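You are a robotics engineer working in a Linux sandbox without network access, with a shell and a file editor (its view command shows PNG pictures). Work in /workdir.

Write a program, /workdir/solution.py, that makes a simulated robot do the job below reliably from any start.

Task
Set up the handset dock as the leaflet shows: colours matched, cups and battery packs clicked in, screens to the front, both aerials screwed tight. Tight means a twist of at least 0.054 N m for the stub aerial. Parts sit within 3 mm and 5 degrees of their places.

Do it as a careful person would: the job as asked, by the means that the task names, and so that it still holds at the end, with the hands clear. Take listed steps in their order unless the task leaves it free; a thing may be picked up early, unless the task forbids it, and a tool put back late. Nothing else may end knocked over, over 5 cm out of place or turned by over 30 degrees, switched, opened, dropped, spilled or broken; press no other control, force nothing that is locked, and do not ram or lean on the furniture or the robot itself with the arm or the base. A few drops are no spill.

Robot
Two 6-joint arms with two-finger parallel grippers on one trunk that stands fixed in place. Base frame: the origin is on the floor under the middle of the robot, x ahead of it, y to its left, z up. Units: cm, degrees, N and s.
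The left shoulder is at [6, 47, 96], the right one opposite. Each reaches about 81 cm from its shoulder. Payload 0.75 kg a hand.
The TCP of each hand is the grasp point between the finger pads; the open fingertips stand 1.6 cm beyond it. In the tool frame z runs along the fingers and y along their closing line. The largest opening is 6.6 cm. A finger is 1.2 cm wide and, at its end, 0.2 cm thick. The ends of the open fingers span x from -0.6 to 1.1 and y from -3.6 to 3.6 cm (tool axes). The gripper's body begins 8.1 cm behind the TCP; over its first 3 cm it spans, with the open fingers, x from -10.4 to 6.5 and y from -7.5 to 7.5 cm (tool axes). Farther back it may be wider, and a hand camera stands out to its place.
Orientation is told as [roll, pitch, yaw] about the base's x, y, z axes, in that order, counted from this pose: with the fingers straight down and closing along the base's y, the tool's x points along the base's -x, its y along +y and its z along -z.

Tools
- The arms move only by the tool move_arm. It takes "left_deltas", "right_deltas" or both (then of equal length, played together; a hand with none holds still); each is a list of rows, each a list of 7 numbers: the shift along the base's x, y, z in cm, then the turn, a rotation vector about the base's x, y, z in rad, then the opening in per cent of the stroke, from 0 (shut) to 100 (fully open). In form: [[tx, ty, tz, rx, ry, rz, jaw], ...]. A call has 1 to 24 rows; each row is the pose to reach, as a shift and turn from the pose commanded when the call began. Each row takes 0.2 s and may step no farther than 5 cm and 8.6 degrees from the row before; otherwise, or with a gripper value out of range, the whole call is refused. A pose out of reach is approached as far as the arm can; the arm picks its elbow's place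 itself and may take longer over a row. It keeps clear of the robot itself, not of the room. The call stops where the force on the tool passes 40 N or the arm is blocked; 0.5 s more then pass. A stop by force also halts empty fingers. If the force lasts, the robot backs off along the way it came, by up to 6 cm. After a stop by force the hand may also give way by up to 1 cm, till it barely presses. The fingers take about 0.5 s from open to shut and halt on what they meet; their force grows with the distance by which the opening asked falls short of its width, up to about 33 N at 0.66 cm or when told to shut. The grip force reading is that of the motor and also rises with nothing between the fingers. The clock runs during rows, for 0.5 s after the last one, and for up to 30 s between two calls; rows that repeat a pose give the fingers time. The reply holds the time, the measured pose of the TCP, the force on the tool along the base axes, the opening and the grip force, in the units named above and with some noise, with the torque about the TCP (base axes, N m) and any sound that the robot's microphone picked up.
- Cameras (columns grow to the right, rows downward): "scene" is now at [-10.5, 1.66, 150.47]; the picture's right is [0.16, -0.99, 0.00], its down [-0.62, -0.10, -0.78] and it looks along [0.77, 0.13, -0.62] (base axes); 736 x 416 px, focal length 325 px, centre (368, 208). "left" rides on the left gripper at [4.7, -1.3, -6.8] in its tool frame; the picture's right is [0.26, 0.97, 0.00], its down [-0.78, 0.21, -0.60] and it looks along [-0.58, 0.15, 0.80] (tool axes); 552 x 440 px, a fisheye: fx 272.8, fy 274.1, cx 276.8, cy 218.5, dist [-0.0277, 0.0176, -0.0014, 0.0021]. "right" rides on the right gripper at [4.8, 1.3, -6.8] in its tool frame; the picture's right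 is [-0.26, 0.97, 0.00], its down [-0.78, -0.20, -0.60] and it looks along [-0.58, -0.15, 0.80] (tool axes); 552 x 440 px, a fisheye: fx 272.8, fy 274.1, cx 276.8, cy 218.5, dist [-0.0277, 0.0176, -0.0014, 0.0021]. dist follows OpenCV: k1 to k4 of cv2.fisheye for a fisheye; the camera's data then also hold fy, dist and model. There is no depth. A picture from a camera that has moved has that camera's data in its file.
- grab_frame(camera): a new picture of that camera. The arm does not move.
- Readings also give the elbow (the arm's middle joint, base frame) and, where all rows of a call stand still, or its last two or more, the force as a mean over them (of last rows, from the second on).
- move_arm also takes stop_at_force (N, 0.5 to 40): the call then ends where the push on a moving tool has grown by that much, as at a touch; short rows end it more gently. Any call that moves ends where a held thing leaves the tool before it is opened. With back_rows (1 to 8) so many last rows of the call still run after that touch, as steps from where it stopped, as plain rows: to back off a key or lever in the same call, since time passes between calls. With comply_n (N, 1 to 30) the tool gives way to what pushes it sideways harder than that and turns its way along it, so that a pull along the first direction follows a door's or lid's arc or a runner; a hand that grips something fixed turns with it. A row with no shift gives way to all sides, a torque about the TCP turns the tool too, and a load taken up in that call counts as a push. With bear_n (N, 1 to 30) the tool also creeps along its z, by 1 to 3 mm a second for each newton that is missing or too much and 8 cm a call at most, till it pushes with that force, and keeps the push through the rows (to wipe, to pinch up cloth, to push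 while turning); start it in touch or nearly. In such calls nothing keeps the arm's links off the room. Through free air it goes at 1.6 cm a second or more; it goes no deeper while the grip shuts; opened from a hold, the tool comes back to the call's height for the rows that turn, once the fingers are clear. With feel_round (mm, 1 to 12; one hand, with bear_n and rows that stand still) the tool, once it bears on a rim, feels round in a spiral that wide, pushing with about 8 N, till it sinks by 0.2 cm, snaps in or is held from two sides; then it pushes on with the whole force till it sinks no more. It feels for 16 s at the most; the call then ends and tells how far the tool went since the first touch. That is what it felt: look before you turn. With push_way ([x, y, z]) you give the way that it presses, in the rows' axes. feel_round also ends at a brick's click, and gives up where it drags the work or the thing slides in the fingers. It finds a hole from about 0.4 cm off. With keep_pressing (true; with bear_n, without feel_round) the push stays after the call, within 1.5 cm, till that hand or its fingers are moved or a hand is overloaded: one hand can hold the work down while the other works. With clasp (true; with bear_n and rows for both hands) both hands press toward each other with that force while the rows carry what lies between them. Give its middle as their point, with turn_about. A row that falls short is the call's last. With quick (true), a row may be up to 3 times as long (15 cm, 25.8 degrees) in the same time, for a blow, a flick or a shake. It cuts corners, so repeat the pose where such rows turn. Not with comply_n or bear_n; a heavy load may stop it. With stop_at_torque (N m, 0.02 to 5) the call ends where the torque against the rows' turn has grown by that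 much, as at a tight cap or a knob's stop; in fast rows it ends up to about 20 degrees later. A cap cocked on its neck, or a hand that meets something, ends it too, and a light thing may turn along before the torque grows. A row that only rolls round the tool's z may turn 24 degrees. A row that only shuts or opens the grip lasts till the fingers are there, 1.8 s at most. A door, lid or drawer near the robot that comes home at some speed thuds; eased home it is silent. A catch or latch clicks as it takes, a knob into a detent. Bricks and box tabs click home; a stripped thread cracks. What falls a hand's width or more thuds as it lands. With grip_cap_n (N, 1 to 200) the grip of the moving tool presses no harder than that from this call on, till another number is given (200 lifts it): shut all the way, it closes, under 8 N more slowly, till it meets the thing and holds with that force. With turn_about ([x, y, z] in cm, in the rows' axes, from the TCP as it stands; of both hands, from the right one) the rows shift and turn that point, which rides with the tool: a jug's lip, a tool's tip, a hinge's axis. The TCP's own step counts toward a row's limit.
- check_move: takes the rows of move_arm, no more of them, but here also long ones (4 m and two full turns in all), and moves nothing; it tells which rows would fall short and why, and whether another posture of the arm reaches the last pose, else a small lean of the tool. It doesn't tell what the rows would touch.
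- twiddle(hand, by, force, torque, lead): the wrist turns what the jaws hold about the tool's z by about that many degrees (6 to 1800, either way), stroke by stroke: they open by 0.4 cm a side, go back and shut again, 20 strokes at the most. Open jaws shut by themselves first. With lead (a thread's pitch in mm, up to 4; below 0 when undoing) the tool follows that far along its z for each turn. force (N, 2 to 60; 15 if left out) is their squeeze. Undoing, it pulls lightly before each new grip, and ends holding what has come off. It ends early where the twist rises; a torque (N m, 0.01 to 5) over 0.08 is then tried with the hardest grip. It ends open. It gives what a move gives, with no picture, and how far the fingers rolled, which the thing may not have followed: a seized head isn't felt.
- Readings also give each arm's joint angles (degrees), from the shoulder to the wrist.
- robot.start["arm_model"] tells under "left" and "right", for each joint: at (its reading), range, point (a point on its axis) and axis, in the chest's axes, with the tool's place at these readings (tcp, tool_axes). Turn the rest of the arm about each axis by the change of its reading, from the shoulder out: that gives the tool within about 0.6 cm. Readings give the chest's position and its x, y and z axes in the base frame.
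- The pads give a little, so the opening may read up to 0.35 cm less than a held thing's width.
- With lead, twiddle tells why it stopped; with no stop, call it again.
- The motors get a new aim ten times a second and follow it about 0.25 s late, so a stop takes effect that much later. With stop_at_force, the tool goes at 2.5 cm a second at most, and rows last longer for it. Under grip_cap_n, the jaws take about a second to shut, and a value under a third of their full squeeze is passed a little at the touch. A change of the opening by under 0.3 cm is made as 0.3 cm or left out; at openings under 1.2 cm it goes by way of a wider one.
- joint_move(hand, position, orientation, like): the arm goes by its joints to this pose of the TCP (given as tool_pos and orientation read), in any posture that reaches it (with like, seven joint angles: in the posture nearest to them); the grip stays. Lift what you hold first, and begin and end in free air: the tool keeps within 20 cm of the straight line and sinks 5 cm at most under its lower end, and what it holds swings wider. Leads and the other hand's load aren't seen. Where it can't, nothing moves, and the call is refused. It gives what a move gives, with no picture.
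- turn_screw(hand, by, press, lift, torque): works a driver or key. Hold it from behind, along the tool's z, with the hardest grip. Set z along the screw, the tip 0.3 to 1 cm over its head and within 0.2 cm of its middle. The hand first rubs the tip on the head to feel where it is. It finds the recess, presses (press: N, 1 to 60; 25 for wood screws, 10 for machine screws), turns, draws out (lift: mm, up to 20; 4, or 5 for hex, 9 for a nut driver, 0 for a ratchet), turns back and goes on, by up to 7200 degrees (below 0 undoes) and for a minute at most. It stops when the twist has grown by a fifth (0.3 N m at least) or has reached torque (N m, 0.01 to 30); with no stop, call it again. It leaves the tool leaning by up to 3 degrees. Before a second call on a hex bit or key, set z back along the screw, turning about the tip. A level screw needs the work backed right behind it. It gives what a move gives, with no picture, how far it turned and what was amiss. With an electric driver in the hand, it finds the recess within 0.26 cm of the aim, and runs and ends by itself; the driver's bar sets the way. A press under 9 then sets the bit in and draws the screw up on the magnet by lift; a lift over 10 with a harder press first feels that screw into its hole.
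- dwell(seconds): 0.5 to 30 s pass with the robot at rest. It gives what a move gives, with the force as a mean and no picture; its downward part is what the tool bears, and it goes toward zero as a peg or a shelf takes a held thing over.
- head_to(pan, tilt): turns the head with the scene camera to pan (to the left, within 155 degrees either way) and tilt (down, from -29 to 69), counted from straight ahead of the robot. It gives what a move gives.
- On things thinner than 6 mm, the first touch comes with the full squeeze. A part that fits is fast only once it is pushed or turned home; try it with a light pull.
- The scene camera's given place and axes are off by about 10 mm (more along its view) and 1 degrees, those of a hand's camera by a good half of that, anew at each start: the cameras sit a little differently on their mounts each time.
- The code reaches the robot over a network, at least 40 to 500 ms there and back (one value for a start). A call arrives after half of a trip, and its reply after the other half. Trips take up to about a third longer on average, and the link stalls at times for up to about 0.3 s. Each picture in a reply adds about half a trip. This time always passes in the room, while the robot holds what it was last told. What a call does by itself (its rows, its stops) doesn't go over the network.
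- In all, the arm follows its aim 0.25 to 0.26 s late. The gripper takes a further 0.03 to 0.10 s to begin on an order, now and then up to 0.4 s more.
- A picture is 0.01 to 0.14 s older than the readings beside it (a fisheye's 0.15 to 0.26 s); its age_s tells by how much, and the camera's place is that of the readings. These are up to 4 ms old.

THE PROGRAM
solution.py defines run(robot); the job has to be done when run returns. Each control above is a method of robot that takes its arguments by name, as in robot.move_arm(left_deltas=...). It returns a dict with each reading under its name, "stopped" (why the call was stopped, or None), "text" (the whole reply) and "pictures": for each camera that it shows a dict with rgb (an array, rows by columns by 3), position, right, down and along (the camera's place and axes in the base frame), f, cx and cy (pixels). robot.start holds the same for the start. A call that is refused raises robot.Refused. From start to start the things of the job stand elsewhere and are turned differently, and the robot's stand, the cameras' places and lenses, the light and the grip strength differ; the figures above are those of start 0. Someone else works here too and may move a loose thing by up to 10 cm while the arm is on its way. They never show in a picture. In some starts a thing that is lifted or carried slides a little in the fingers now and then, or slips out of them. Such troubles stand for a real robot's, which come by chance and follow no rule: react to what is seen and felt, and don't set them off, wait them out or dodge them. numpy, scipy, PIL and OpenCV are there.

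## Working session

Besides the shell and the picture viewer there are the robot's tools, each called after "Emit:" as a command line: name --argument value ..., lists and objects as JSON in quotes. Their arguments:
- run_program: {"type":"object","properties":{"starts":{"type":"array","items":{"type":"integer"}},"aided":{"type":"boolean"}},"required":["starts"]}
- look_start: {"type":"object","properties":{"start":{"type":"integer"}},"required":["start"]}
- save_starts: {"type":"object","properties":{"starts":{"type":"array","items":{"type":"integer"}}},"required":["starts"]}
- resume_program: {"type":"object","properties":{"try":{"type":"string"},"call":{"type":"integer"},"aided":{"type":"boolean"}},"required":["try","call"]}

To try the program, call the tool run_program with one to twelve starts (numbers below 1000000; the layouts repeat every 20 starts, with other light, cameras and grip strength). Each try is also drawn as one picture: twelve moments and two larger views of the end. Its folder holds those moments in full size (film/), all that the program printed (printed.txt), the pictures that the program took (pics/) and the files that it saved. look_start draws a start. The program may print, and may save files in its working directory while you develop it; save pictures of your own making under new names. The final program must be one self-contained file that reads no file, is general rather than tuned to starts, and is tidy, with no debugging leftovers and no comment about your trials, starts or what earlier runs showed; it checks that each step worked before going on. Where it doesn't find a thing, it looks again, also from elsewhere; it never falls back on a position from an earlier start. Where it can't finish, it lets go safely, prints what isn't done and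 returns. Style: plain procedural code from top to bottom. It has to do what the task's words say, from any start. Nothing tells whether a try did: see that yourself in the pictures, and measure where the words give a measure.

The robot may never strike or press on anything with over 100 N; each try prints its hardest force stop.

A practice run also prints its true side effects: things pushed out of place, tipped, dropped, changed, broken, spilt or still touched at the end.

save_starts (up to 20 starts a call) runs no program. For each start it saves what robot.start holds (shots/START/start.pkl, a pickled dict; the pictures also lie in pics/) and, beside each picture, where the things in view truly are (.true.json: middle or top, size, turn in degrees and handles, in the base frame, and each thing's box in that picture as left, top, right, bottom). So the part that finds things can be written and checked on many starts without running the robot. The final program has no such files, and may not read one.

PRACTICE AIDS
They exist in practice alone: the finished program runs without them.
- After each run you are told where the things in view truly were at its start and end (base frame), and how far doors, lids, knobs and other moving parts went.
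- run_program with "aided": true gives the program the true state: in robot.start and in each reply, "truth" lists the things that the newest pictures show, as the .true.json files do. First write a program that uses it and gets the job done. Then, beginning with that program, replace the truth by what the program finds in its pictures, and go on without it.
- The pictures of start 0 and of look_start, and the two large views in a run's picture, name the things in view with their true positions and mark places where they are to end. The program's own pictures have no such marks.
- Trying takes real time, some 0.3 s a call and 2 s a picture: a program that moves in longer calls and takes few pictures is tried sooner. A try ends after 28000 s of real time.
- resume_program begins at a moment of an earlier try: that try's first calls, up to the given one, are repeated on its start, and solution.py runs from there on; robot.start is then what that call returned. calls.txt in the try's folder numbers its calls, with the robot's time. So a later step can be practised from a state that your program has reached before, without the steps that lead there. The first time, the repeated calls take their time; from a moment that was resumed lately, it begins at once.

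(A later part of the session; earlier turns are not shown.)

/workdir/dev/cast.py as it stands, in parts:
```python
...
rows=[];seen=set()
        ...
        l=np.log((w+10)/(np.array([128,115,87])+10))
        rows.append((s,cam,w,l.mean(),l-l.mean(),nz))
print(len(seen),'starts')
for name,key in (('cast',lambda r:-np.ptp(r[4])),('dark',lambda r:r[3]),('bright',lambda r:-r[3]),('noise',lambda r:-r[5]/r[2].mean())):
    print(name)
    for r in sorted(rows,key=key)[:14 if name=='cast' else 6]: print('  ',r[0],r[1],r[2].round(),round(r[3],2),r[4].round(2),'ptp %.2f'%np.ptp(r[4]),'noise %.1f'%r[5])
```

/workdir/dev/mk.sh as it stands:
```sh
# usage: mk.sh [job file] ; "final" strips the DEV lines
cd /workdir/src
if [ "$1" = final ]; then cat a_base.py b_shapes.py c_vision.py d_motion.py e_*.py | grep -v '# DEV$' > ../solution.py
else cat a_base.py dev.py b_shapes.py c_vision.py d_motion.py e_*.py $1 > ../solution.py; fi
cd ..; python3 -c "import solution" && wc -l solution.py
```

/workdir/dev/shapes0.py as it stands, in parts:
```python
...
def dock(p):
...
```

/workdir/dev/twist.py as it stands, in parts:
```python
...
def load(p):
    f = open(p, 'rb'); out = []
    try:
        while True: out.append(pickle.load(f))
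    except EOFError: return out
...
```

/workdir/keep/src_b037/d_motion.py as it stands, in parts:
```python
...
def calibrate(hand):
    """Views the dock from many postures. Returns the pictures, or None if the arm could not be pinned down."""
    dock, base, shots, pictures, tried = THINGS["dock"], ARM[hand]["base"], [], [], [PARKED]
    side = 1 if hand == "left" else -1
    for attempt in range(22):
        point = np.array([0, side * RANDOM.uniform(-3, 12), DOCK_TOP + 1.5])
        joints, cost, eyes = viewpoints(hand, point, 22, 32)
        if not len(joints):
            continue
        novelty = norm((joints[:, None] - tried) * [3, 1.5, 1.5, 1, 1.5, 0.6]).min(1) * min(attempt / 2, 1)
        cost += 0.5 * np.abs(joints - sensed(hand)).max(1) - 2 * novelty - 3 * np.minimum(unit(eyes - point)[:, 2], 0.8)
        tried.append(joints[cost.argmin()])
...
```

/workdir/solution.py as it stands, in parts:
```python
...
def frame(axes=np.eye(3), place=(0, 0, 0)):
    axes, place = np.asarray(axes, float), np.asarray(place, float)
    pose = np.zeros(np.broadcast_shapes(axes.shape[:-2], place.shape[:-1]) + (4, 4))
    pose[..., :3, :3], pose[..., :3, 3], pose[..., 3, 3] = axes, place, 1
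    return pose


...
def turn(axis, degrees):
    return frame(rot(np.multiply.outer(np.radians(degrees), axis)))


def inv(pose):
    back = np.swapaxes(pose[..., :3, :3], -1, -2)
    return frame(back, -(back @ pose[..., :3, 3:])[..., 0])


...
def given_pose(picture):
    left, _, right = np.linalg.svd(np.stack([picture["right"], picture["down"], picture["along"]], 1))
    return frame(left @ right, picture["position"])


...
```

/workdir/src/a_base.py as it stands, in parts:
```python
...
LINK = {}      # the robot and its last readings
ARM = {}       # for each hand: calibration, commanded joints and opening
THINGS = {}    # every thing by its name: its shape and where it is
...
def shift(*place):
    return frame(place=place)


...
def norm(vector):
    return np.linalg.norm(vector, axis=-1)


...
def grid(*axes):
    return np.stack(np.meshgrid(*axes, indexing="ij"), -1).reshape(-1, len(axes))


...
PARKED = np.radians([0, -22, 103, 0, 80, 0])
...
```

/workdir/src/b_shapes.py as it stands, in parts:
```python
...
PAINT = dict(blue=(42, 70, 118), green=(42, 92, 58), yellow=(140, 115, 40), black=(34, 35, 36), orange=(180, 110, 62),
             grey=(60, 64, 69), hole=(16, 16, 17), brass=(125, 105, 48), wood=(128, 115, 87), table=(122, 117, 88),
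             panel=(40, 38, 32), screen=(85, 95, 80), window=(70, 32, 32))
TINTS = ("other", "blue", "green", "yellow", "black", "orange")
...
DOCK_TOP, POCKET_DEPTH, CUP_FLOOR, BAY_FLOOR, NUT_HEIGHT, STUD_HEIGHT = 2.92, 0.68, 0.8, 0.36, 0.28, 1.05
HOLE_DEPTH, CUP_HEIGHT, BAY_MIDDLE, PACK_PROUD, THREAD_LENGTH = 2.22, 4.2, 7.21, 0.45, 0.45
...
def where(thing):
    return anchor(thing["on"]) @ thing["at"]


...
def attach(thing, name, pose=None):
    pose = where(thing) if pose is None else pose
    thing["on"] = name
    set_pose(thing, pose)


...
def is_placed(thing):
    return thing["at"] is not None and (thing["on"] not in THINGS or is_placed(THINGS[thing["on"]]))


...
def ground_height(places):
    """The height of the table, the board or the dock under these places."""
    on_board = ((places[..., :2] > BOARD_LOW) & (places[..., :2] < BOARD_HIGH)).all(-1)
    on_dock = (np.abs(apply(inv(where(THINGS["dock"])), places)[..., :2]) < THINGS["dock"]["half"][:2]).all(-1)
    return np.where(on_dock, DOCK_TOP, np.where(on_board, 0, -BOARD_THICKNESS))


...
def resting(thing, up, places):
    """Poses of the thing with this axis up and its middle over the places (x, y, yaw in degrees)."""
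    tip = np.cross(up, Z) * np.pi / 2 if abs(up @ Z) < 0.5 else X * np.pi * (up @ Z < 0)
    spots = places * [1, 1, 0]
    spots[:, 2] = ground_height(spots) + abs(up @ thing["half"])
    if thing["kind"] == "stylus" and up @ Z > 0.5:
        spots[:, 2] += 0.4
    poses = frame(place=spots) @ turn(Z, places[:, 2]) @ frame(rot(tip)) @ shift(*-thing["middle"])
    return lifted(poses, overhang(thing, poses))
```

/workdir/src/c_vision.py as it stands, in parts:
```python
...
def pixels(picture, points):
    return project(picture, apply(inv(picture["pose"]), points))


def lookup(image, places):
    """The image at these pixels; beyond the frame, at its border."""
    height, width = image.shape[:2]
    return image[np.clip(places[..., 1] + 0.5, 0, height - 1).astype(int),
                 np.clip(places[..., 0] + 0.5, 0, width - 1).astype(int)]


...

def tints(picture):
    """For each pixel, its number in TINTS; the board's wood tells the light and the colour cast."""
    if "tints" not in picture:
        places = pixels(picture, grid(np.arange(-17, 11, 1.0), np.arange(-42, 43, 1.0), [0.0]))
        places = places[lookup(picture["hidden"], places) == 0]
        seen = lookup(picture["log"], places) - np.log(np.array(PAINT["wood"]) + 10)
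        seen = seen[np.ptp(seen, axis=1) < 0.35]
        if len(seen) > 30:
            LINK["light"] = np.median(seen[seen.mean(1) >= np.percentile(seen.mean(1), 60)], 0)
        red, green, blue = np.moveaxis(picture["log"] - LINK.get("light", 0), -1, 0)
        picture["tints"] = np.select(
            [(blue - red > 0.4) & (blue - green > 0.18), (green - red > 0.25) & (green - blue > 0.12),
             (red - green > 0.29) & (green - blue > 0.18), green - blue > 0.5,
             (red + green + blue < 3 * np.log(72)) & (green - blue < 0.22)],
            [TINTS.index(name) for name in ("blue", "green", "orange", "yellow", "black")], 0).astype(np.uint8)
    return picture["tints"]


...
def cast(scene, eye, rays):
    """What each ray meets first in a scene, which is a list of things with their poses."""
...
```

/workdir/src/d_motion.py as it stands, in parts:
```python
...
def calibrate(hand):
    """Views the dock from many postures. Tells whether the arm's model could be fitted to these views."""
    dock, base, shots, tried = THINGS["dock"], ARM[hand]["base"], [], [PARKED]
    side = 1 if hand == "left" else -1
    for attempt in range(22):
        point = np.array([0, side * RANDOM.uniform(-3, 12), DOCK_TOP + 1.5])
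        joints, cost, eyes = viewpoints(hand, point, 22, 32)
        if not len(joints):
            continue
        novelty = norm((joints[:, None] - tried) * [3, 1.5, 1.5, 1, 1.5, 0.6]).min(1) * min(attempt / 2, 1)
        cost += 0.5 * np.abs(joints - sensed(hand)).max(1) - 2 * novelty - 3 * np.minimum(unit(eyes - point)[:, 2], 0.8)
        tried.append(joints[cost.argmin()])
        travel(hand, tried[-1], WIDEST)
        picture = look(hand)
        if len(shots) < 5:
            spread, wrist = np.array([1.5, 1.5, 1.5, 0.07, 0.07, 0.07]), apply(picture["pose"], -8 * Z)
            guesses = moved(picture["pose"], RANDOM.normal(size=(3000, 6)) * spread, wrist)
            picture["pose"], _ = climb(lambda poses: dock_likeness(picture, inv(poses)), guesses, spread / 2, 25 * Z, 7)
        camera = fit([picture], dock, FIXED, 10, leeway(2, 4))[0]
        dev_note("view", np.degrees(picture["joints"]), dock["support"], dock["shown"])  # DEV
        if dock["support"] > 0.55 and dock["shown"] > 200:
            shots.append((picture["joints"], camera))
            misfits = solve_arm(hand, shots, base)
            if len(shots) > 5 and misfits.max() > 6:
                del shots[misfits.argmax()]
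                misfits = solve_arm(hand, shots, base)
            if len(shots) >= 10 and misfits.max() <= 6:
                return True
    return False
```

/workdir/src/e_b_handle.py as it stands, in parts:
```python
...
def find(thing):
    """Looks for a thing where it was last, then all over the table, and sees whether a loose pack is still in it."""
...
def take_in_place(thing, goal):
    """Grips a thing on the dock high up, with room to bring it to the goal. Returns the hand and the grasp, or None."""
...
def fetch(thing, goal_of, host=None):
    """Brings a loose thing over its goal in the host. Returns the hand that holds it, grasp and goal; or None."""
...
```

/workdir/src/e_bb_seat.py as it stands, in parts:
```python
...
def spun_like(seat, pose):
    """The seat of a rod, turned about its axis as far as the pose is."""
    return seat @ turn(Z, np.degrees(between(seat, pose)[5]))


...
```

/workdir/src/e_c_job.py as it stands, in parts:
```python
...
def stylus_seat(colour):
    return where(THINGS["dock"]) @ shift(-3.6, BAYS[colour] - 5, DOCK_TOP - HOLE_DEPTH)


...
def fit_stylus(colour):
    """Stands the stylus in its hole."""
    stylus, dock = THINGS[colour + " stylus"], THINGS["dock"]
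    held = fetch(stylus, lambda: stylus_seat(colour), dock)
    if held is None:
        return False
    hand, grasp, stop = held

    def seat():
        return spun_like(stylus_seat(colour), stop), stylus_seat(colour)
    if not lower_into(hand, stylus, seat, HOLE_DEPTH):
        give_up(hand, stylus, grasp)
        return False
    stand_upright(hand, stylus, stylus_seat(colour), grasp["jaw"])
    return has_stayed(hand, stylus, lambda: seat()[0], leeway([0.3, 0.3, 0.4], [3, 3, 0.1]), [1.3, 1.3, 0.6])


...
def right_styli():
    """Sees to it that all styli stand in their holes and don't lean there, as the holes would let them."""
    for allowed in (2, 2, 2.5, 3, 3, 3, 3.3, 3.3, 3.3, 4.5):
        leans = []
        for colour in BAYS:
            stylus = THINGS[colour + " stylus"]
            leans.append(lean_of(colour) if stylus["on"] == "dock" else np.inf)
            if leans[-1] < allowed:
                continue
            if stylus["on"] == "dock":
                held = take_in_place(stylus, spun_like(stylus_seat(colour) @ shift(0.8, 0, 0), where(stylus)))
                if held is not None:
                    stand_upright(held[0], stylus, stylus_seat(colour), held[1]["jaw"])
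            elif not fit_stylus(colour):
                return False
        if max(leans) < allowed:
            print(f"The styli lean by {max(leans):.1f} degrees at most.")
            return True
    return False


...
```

```bash
cd /workdir && python3 - <<'E'
def rep(f,a,b):
    s=open('src/'+f).read(); assert s.count(a)==1,(f,a,s.count(a)); open('src/'+f,'w').write(s.replace(a,b))
rep('c_vision.py','''def tints(picture):
    """For each pixel, its number in TINTS; the board's wood tells the light and the colour cast."""
    if "tints" not in picture:
        places = pixels(picture, grid(np.arange(-17, 11, 1.0), np.arange(-42, 43, 1.0), [0.0]))
        places = places[lookup(picture["hidden"], places) == 0]
        seen = lookup(picture["log"], places) - np.log(np.array(PAINT["wood"]) + 10)
        seen = seen[np.ptp(seen, axis=1) < 0.35]
        if len(seen) > 30:
            LINK["light"] = np.median(seen[seen.mean(1) >= np.percentile(seen.mean(1), 60)], 0)
        red, green, blue = np.moveaxis(picture["log"] - LINK.get("light", 0), -1, 0)
''','''def lighting(pictures, usual=None):
    """What light and colour cast add to these pictures, told by the board's wood; near the usual, if that is known."""
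    board, seen = grid(np.arange(-17, 11, 1.0), np.arange(-42, 43, 1.0), [0.0]), []
    for picture in pictures:
        places = pixels(picture, board)
        seen.append(lookup(picture["log"], places)[lookup(picture["hidden"], places) == 0])
    seen = np.vstack(seen) - np.log(np.array(PAINT["wood"]) + 10)
    if usual is not None:
        seen = seen[np.ptp(seen - usual, axis=1) < 0.3]
    return np.median(seen[seen.mean(1) >= np.percentile(seen.mean(1), 60)], 0) if len(seen) > 30 else usual


def tints(picture):
    """For each pixel of a hand's picture, its number in TINTS."""
    if "tints" not in picture:
        red, green, blue = np.moveaxis(picture["log"] - lighting([picture], ARM[picture["hand"]]["lighting"]), -1, 0)
''')
rep('d_motion.py','''    dock, base, shots, tried = THINGS["dock"], ARM[hand]["base"], [], [PARKED]
''','''    dock, base, shots, pictures, tried = THINGS["dock"], ARM[hand]["base"], [], [], [PARKED]
''')
rep('d_motion.py','''            shots.append((picture["joints"], camera))
''','''            shots.append((picture["joints"], camera))
            pictures.append(dict(picture, pose=camera))
''')
rep('d_motion.py','''            if len(shots) >= 10 and misfits.max() <= 6:
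''','''            if len(shots) >= 10 and misfits.max() <= 6:
                ARM[hand]["lighting"] = lighting(pictures)
''')
rep('d_motion.py','''    """Views the dock from many postures. Tells whether the arm's model could be fitted to these views."""
''','''    """Fits the arm's model and its camera's colours to views of the dock from many postures. Tells whether it could."""
''')
rep('b_shapes.py','''    """Poses of the thing with this axis up and its middle over the places (x, y, yaw in degrees)."""
''','''    """Poses of the thing with this axis up and its middle over the places (x, y, yaw in degrees).

    A stylus stands only in a hole, of the rack or of the dock.
    """
''')
rep('b_shapes.py','''        spots[:, 2] += 0.4
''','''        spots[:, 2] += np.where(ground_height(spots) == DOCK_TOP, -HOLE_DEPTH, 0.4)
''')
rep('e_c_job.py','''    stylus, dock = THINGS[colour + " stylus"], THINGS["dock"]
    held = fetch(stylus, lambda: stylus_seat(colour), dock)
''','''    stylus, dock = THINGS[colour + " stylus"], THINGS["dock"]
    if not is_placed(stylus) and not find(stylus):
        return False
    if norm(where(stylus)[:3, 3] - stylus_seat(colour)[:3, 3]) < 1:
        attach(stylus, "dock", spun_like(stylus_seat(colour), where(stylus)))
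        return True
    held = fetch(stylus, lambda: stylus_seat(colour), dock)
''')
rep('e_c_job.py','''                held = take_in_place(stylus, spun_like(stylus_seat(colour) @ shift(0.8, 0, 0), where(stylus)))
                if held is not None:
                    stand_upright''','''                leaning = where(stylus)
                held = take_in_place(stylus, spun_like(stylus_seat(colour) @ shift(0.8, 0, 0), leaning))
                if held is None:
                    attach(stylus, "dock", leaning)
                else:
                    stand_upright''')
E
sh dev/mk.sh; cat dev/up.py; grep -n "tints\|LINK\[\"light\|\"light\"" src/*.py | cut -c1-150
```

```text
2555 solution.py
import re,glob,sys,numpy as np
def nums(s): return [float(x) for x in re.findall(r'-?\d+\.?\d*(?:e-?\d+)?',s)]
rows=[]
for f in sorted(sum((glob.glob(f'runs/{r}_*/log.txt') for r in sys.argv[1:]),[])):
    ax=None;up=None;prev=None
    for l in open(f):
        b=l.split(']',1)[-1]
        if 'INPLACE' in b and 'stylus' in b:
            v=nums(b); ax=np.array(v[-9:]).reshape(3,3); hand=b.split()[3]; before=prev
        elif 'UPRIGHT' in b: up=nums(b)
        elif ' LEAN' in b:
            v=nums(b.split('[array')[0]); prev=v[:2]
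            if up is not None:
                rows.append(dict(run=f[5:17],col=b.split()[1],ax=ax,up=up,lean=v[:2],tot=v[2],before=before if ax is not None else None,hand=hand if ax is not None else ''))
            ax=None;up=None
first=[r for r in rows if r['ax'] is None]; inp=[r for r in rows if r['ax'] is not None]
ok=lambda rs: f"{sum(r['tot']<3.3 for r in rs)}/{len(rs)} (<2: {sum(r['tot']<2 for r in rs)})"
print('first',ok(first),'inplace',ok(inp))
for name,key,edges in [('tilt',lambda r:np.degrees(np.arccos(-r['ax'][2,2])),[0,10,20,30,60]),('height',lambda r:r['up'][2],[-1,0.05,0.1,0.15,0.2,0.25,1]),('err',lambda r:np.hypot(*r['up'][:2]),[0,.02,.04,.06,.1,1]),
   ('roll',lambda r:abs(r['ax'][1,2]),[0,.02,.05,.08,1]),('F',lambda r:np.hypot(*r['up'][6:8]),[0,4,8,12,40]),('pitch',lambda r:r['ax'][0,2],[-1,-.3,-.1,.1,.3,1]),('gap',lambda r:r['up'][-1],[0,.9,.95,1,2])]:
    print(name,[(a,ok([r for r in inp if a<=key(r)<b])) for a,b in zip(edges,edges[1:])])
for run in sorted({r['run'] for r in rows}): print(run[-3:],ok([r for r in inp if r['run']==run]),end='; ')
print()
if __name__=='__main__':
  for r in inp:
    if r['run'][-3:] in('218',):
        y=r['ax'][1,:2]/np.hypot(*r['ax'][1,:2]); x=np.array([y[1],-y[0]]); x*=np.sign(x@r['ax'][0,:2])
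        print(r['col'][0],r['hand'][0],'before',np.round([r['before']@x,r['before']@y],1),'after',np.round([r['lean']@x,r['lean']@y],1),r['up'][:3],'ax',r['ax'][:,2])
src/c_vision.py:90:def tints(picture):
src/c_vision.py:92:    if "tints" not in picture:
src/c_vision.py:94:        picture["tints"] = np.select(
src/c_vision.py:99:    return picture["tints"]
src/c_vision.py:266:        right += (visible & (lookup(tints(picture), places) == seen["tint"])).sum()
src/c_vision.py:307:    own = tints(picture) == thing["tint"][0]
src/c_vision.py:318:    may_be_label = np.isin(tints(picture), thing["tint"][thing["tint"] > 0])
```

Emit:
save_starts --starts '[520,521,522,523,524,525,526,527,528,529,530,531,532,533,534,535,536,537,538,539]'

```text
shots/520: start.pkl, pics/000_scene.true.json, pics/000_right.true.json, pics/000_left.true.json
shots/521: start.pkl, pics/000_scene.true.json, pics/000_right.true.json, pics/000_left.true.json
shots/522: start.pkl, pics/000_scene.true.json, pics/000_right.true.json, pics/000_left.true.json
shots/523: start.pkl, pics/000_scene.true.json, pics/000_right.true.json, pics/000_left.true.json
shots/524: start.pkl, pics/000_scene.true.json, pics/000_right.true.json, pics/000_left.true.json
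shots/525: start.pkl, pics/000_scene.true.json, pics/000_right.true.json, pics/000_left.true.json
shots/526: start.pkl, pics/000_scene.true.json, pics/000_right.true.json, pics/000_left.true.json
shots/527: start.pkl, pics/000_scene.true.json, pics/000_right.true.json, pics/000_left.true.json
shots/528: start.pkl, pics/000_scene.true.json, pics/000_right.true.json, pics/000_left.true.json
shots/529: start.pkl, pics/000_scene.true.json, pics/000_right.true.json, pics/000_left.true.json
shots/530: start.pkl, pics/000_scene.true.json, pics/000_right.true.json, pics/000_left.true.json
shots/531: start.pkl, pics/000_scene.true.json, pics/000_right.true.json, pics/000_left.true.json
shots/532: start.pkl, pics/000_scene.true.json, pics/000_right.true.json, pics/000_left.true.json
shots/533: start.pkl, pics/000_scene.true.json, pics/000_right.true.json, pics/000_left.true.json
shots/534: start.pkl, pics/000_scene.true.json, pics/000_right.true.json, pics/000_left.true.json
shots/535: start.pkl, pics/000_scene.true.json, pics/000_right.true.json, pics/000_left.true.json
shots/536: start.pkl, pics/000_scene.true.json, pics/000_right.true.json, pics/000_left.true.json
shots/537: start.pkl, pics/000_scene.true.json, pics/000_right.true.json, pics/000_left.true.json
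shots/538: start.pkl, pics/000_scene.true.json, pics/000_right.true.json, pics/000_left.true.json
shots/539: start.pkl, pics/000_scene.true.json, pics/000_right.true.json, pics/000_left.true.json
```

Emit:
save_starts --starts '[540,541,542,543,544,545,546,547,548,549,550,551,552,553,554,555,556,557,558,559]'

```text
shots/540: start.pkl, pics/000_scene.true.json, pics/000_right.true.json, pics/000_left.true.json
shots/541: start.pkl, pics/000_scene.true.json, pics/000_right.true.json, pics/000_left.true.json
shots/542: start.pkl, pics/000_scene.true.json, pics/000_right.true.json, pics/000_left.true.json
shots/543: start.pkl, pics/000_scene.true.json, pics/000_right.true.json, pics/000_left.true.json
shots/544: start.pkl, pics/000_scene.true.json, pics/000_right.true.json, pics/000_left.true.json
shots/545: start.pkl, pics/000_scene.true.json, pics/000_right.true.json, pics/000_left.true.json
shots/546: start.pkl, pics/000_scene.true.json, pics/000_right.true.json, pics/000_left.true.json
shots/547: start.pkl, pics/000_scene.true.json, pics/000_right.true.json, pics/000_left.true.json
shots/548: start.pkl, pics/000_scene.true.json, pics/000_right.true.json, pics/000_left.true.json
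shots/549: start.pkl, pics/000_scene.true.json, pics/000_right.true.json, pics/000_left.true.json
shots/550: start.pkl, pics/000_scene.true.json, pics/000_right.true.json, pics/000_left.true.json
shots/551: start.pkl, pics/000_scene.true.json, pics/000_right.true.json, pics/000_left.true.json
shots/552: start.pkl, pics/000_scene.true.json, pics/000_right.true.json, pics/000_left.true.json
shots/553: start.pkl, pics/000_scene.true.json, pics/000_right.true.json, pics/000_left.true.json
shots/554: start.pkl, pics/000_scene.true.json, pics/000_right.true.json, pics/000_left.true.json
shots/555: start.pkl, pics/000_scene.true.json, pics/000_right.true.json, pics/000_left.true.json
shots/556: start.pkl, pics/000_scene.true.json, pics/000_right.true.json, pics/000_left.true.json
shots/557: start.pkl, pics/000_scene.true.json, pics/000_right.true.json, pics/000_left.true.json
shots/558: start.pkl, pics/000_scene.true.json, pics/000_right.true.json, pics/000_left.true.json
shots/559: start.pkl, pics/000_scene.true.json, pics/000_right.true.json, pics/000_left.true.json
```

Emit:
save_starts --starts '[560,561,562,563,564,565,566,567,568,569,570,571,572,573,574,575,576,577,578,579]'

```text
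shots/560: start.pkl, pics/000_scene.true.json, pics/000_right.true.json, pics/000_left.true.json
shots/561: start.pkl, pics/000_scene.true.json, pics/000_right.true.json, pics/000_left.true.json
shots/562: start.pkl, pics/000_scene.true.json, pics/000_right.true.json, pics/000_left.true.json
shots/563: start.pkl, pics/000_scene.true.json, pics/000_right.true.json, pics/000_left.true.json
shots/564: start.pkl, pics/000_scene.true.json, pics/000_right.true.json, pics/000_left.true.json
shots/565: start.pkl, pics/000_scene.true.json, pics/000_right.true.json, pics/000_left.true.json
shots/566: start.pkl, pics/000_scene.true.json, pics/000_right.true.json, pics/000_left.true.json
shots/567: start.pkl, pics/000_scene.true.json, pics/000_right.true.json, pics/000_left.true.json
shots/568: start.pkl, pics/000_scene.true.json, pics/000_right.true.json, pics/000_left.true.json
shots/569: start.pkl, pics/000_scene.true.json, pics/000_right.true.json, pics/000_left.true.json
shots/570: start.pkl, pics/000_scene.true.json, pics/000_right.true.json, pics/000_left.true.json
shots/571: start.pkl, pics/000_scene.true.json, pics/000_right.true.json, pics/000_left.true.json
shots/572: start.pkl, pics/000_scene.true.json, pics/000_right.true.json, pics/000_left.true.json
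shots/573: start.pkl, pics/000_scene.true.json, pics/000_right.true.json, pics/000_left.true.json
shots/574: start.pkl, pics/000_scene.true.json, pics/000_right.true.json, pics/000_left.true.json
shots/575: start.pkl, pics/000_scene.true.json, pics/000_right.true.json, pics/000_left.true.json
shots/576: start.pkl, pics/000_scene.true.json, pics/000_right.true.json, pics/000_left.true.json
shots/577: start.pkl, pics/000_scene.true.json, pics/000_right.true.json, pics/000_left.true.json
shots/578: start.pkl, pics/000_scene.true.json, pics/000_right.true.json, pics/000_left.true.json
shots/579: start.pkl, pics/000_scene.true.json, pics/000_right.true.json, pics/000_left.true.json
```

Emit:
save_starts --starts '[580,581,582,583,584,585,586,587,588,589,590,591,592,593,594,595,596,597,598,599]'

```text
shots/580: start.pkl, pics/000_scene.true.json, pics/000_right.true.json, pics/000_left.true.json
shots/581: start.pkl, pics/000_scene.true.json, pics/000_right.true.json, pics/000_left.true.json
shots/582: start.pkl, pics/000_scene.true.json, pics/000_right.true.json, pics/000_left.true.json
shots/583: start.pkl, pics/000_scene.true.json, pics/000_right.true.json, pics/000_left.true.json
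shots/584: start.pkl, pics/000_scene.true.json, pics/000_right.true.json, pics/000_left.true.json
shots/585: start.pkl, pics/000_scene.true.json, pics/000_right.true.json, pics/000_left.true.json
shots/586: start.pkl, pics/000_scene.true.json, pics/000_right.true.json, pics/000_left.true.json
shots/587: start.pkl, pics/000_scene.true.json, pics/000_right.true.json, pics/000_left.true.json
shots/588: start.pkl, pics/000_scene.true.json, pics/000_right.true.json, pics/000_left.true.json
shots/589: start.pkl, pics/000_scene.true.json, pics/000_right.true.json, pics/000_left.true.json
shots/590: start.pkl, pics/000_scene.true.json, pics/000_right.true.json, pics/000_left.true.json
shots/591: start.pkl, pics/000_scene.true.json, pics/000_right.true.json, pics/000_left.true.json
shots/592: start.pkl, pics/000_scene.true.json, pics/000_right.true.json, pics/000_left.true.json
shots/593: start.pkl, pics/000_scene.true.json, pics/000_right.true.json, pics/000_left.true.json
shots/594: start.pkl, pics/000_scene.true.json, pics/000_right.true.json, pics/000_left.true.json
shots/595: start.pkl, pics/000_scene.true.json, pics/000_right.true.json, pics/000_left.true.json
shots/596: start.pkl, pics/000_scene.true.json, pics/000_right.true.json, pics/000_left.true.json
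shots/597: start.pkl, pics/000_scene.true.json, pics/000_right.true.json, pics/000_left.true.json
shots/598: start.pkl, pics/000_scene.true.json, pics/000_right.true.json, pics/000_left.true.json
shots/599: start.pkl, pics/000_scene.true.json, pics/000_right.true.json, pics/000_left.true.json
```

```bash
cd /workdir && python3 - <<'E'
s=open('dev/cast.py').read()
s=s.replace("rows.append((s,cam,w,l.mean(),l-l.mean(),nz))","""g=rgb.mean(2); gr=lambda sg:np.hypot(*np.gradient(cv2.GaussianBlur(g,(0,0),sg)))[20:-20,60:-60]
        a,b=gr(0.5),gr(2.5); top=(b>np.percentile(b,98.5)); sharp=np.percentile(a[top],85)/np.percentile(b[top],85)
        rows.append((s,cam,w,l.mean(),l-l.mean(),nz,sharp))""")
s=s.replace("('noise',lambda r:-r[5]/r[2].mean()))","('noise',lambda r:-r[5]/r[2].mean()),('blur',lambda r:r[6]+9*(r[1]=='scene')),('blur scene',lambda r:r[6]+9*(r[1]!='scene')))")
s=s.replace("[:14 if name=='cast' else 6]","[:10 if name=='cast' else 4]").replace("'noise %.1f'%r[5])","'noise %.1f sharp %.2f'%r[5:7])")
s+="print('sharp pct',np.percentile([r[6] for r in rows if r[1]!='scene'],[1,10,50,90]).round(2))\n"
open('dev/cast.py','w').write(s)
E
python3 dev/cast.py
```

```text
193 starts
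cast
   413 left [80. 99. 88.] -0.18 [-0.24  0.05  0.2 ] ptp 0.44 noise 2.4 sharp 3.15
   302 scene [118.  81.  50.] -0.29 [ 0.22 -0.02 -0.19] ptp 0.41 noise 3.9 sharp 3.93
   218 scene [128.  98.  64.] -0.14 [ 0.14 -0.   -0.13] ptp 0.27 noise 3.4 sharp 3.82
   7 left [77. 76. 67.] -0.36 [-0.11 -0.02  0.13] ptp 0.24 noise 2.6 sharp 2.84
   208 scene [110.  87.  57.] -0.25 [ 0.12 -0.   -0.12] ptp 0.23 noise 2.7 sharp 3.81
   218 left [127. 101.  67.] -0.12 [ 0.11  0.   -0.11] ptp 0.23 noise 1.3 sharp 2.74
   533 left [101.  82.  53.] -0.32 [ 0.1   0.01 -0.11] ptp 0.22 noise 1.2 sharp 2.48
   596 right [112.  90.  59.] -0.23 [ 0.11  0.01 -0.11] ptp 0.22 noise 1.2 sharp 3.03
   521 scene [134. 103.  71.] -0.08 [ 0.12 -0.02 -0.1 ] ptp 0.22 noise 3.2 sharp 3.15
   153 right [125. 102.  67.] -0.12 [ 0.1   0.01 -0.11] ptp 0.22 noise 0.9 sharp 2.29
dark
   205 right [67. 54. 36.] -0.67 [ 0.09 -0.01 -0.08] ptp 0.17 noise 0.9 sharp 3.03
   413 scene [73. 64. 47.] -0.52 [ 0.01 -0.   -0.01] ptp 0.01 noise 3.1 sharp 3.41
   229 left [69. 64. 51.] -0.51 [-0.04 -0.01  0.05] ptp 0.10 noise 1.6 sharp 2.87
   579 left [78. 66. 46.] -0.5 [ 0.05  0.   -0.06] ptp 0.11 noise 1.5 sharp 2.77
bright
   535 left [161. 150. 107.] 0.22 [-0.    0.03 -0.03] ptp 0.06 noise 2.2 sharp 2.64
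   574 left [172. 143. 103.] 0.21 [ 0.07 -0.01 -0.06] ptp 0.12 noise 3.1 sharp 2.70
   516 right [169. 144. 103.] 0.21 [ 0.05  0.   -0.06] ptp 0.11 noise 1.5 sharp 2.61
   207 right [165. 144. 102.] 0.2 [ 0.04  0.01 -0.05] ptp 0.09 noise 1.7 sharp 2.33
noise
   560 scene [122. 109.  83.] -0.04 [ 0. -0.  0.] ptp 0.00 noise 5.7 sharp 3.15
   500 scene [97. 83. 60.] -0.29 [ 0.04  0.   -0.04] ptp 0.08 noise 4.3 sharp 3.35
   413 scene [73. 64. 47.] -0.52 [ 0.01 -0.   -0.01] ptp 0.01 noise 3.1 sharp 3.41
   1000 left [77. 75. 61.] -0.39 [-0.08 -0.    0.08] ptp 0.16 noise 3.5 sharp 2.67
blur
   122 right [111.  98.  70.] -0.16 [ 0.02  0.01 -0.04] ptp 0.06 noise 1.8 sharp 1.82
   532 right [114. 104.  77.] -0.1 [-0.    0.01 -0.01] ptp 0.02 noise 1.9 sharp 1.92
   577 right [111.  96.  69.] -0.17 [ 0.04  0.   -0.04] ptp 0.07 noise 1.8 sharp 1.92
   522 right [120. 106.  75.] -0.09 [ 0.03  0.01 -0.04] ptp 0.07 noise 1.2 sharp 1.93
blur scene
   551 scene [98. 87. 64.] -0.26 [ 0.01  0.   -0.01] ptp 0.02 noise 3.2 sharp 2.69
   515 scene [103.  89.  65.] -0.23 [ 0.03 -0.   -0.03] ptp 0.06 noise 1.8 sharp 2.70
   594 scene [126. 116.  90.] 0.01 [-0.03 -0.    0.03] ptp 0.05 noise 2.9 sharp 2.82
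   215 scene [118. 104.  81.] -0.08 [ 0.   -0.01  0.01] ptp 0.03 noise 2.3 sharp 2.84
sharp pct [1.96 2.21 2.61 3.06]
```

```bash
cd /workdir && cat > /tmp/t413.py <<'E'
import sys,json,glob,types
sys.path.insert(0,'/workdir')
import os; os.chdir('/tmp')
import solution as S
from solution import *
t=json.load(open('/workdir/shots/13/pics/000_scene.true.json')); t=t if isinstance(t,list) else t['things']
d=[x for x in t if x['name']=='charging dock'][0]; print(d['centre'],d['yaw'])
D=frame(place=np.r_[d['centre'][:2],75.6])@turn(Z,d['yaw']+90)
ps=[]
for f in sorted(glob.glob('/workdir/runs/039_start413/pics/0[0-4]?_left.png'))[1:]:
    p=json.load(open(f[:-4]+'.json')); p=p.get('camera',p) if isinstance(p.get('camera'),dict) else p
    p['rgb']=cv2.imread(f)[...,::-1]; p['log']=cv2.GaussianBlur(np.log(p['rgb'].astype(np.float32)+10),(0,0),0.6)
    p['hidden']=np.ones(p['log'].shape[:2],np.uint8); p['hidden'][4:-4,4:-4]=0; p['pose']=inv(D)@given_pose(p); p['hand']='left'; ps.append(p)
ARM['left']=dict(lighting=lighting(ps[:10])); print(len(ps),ARM['left']['lighting'],[lighting([p],ARM['left']['lighting']) for p in ps[-4:]])
pal=np.array([(128,128,128),(0,0,255),(0,200,0),(255,255,0),(0,0,0),(255,128,0)],np.uint8)
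im=np.vstack([np.hstack([p['rgb'] for p in ps[-4:]]),np.hstack([pal[tints(p)] for p in ps[-4:]])])
cv2.imwrite('/tmp/v.png',cv2.resize(im[...,::-1],None,fx=.65,fy=.65,interpolation=cv2.INTER_AREA))
E
python3 /tmp/t413.py
```

```text
[46.5, -4.0, 77.6] -90.0
14 [-0.31 -0.01  0.13] [array([-0.23,  0.05,  0.2 ]), array([-0.24,  0.05,  0.21]), array([-0.38, -0.07,  0.08]), array([-0.21,  0.07,  0.23])]
```

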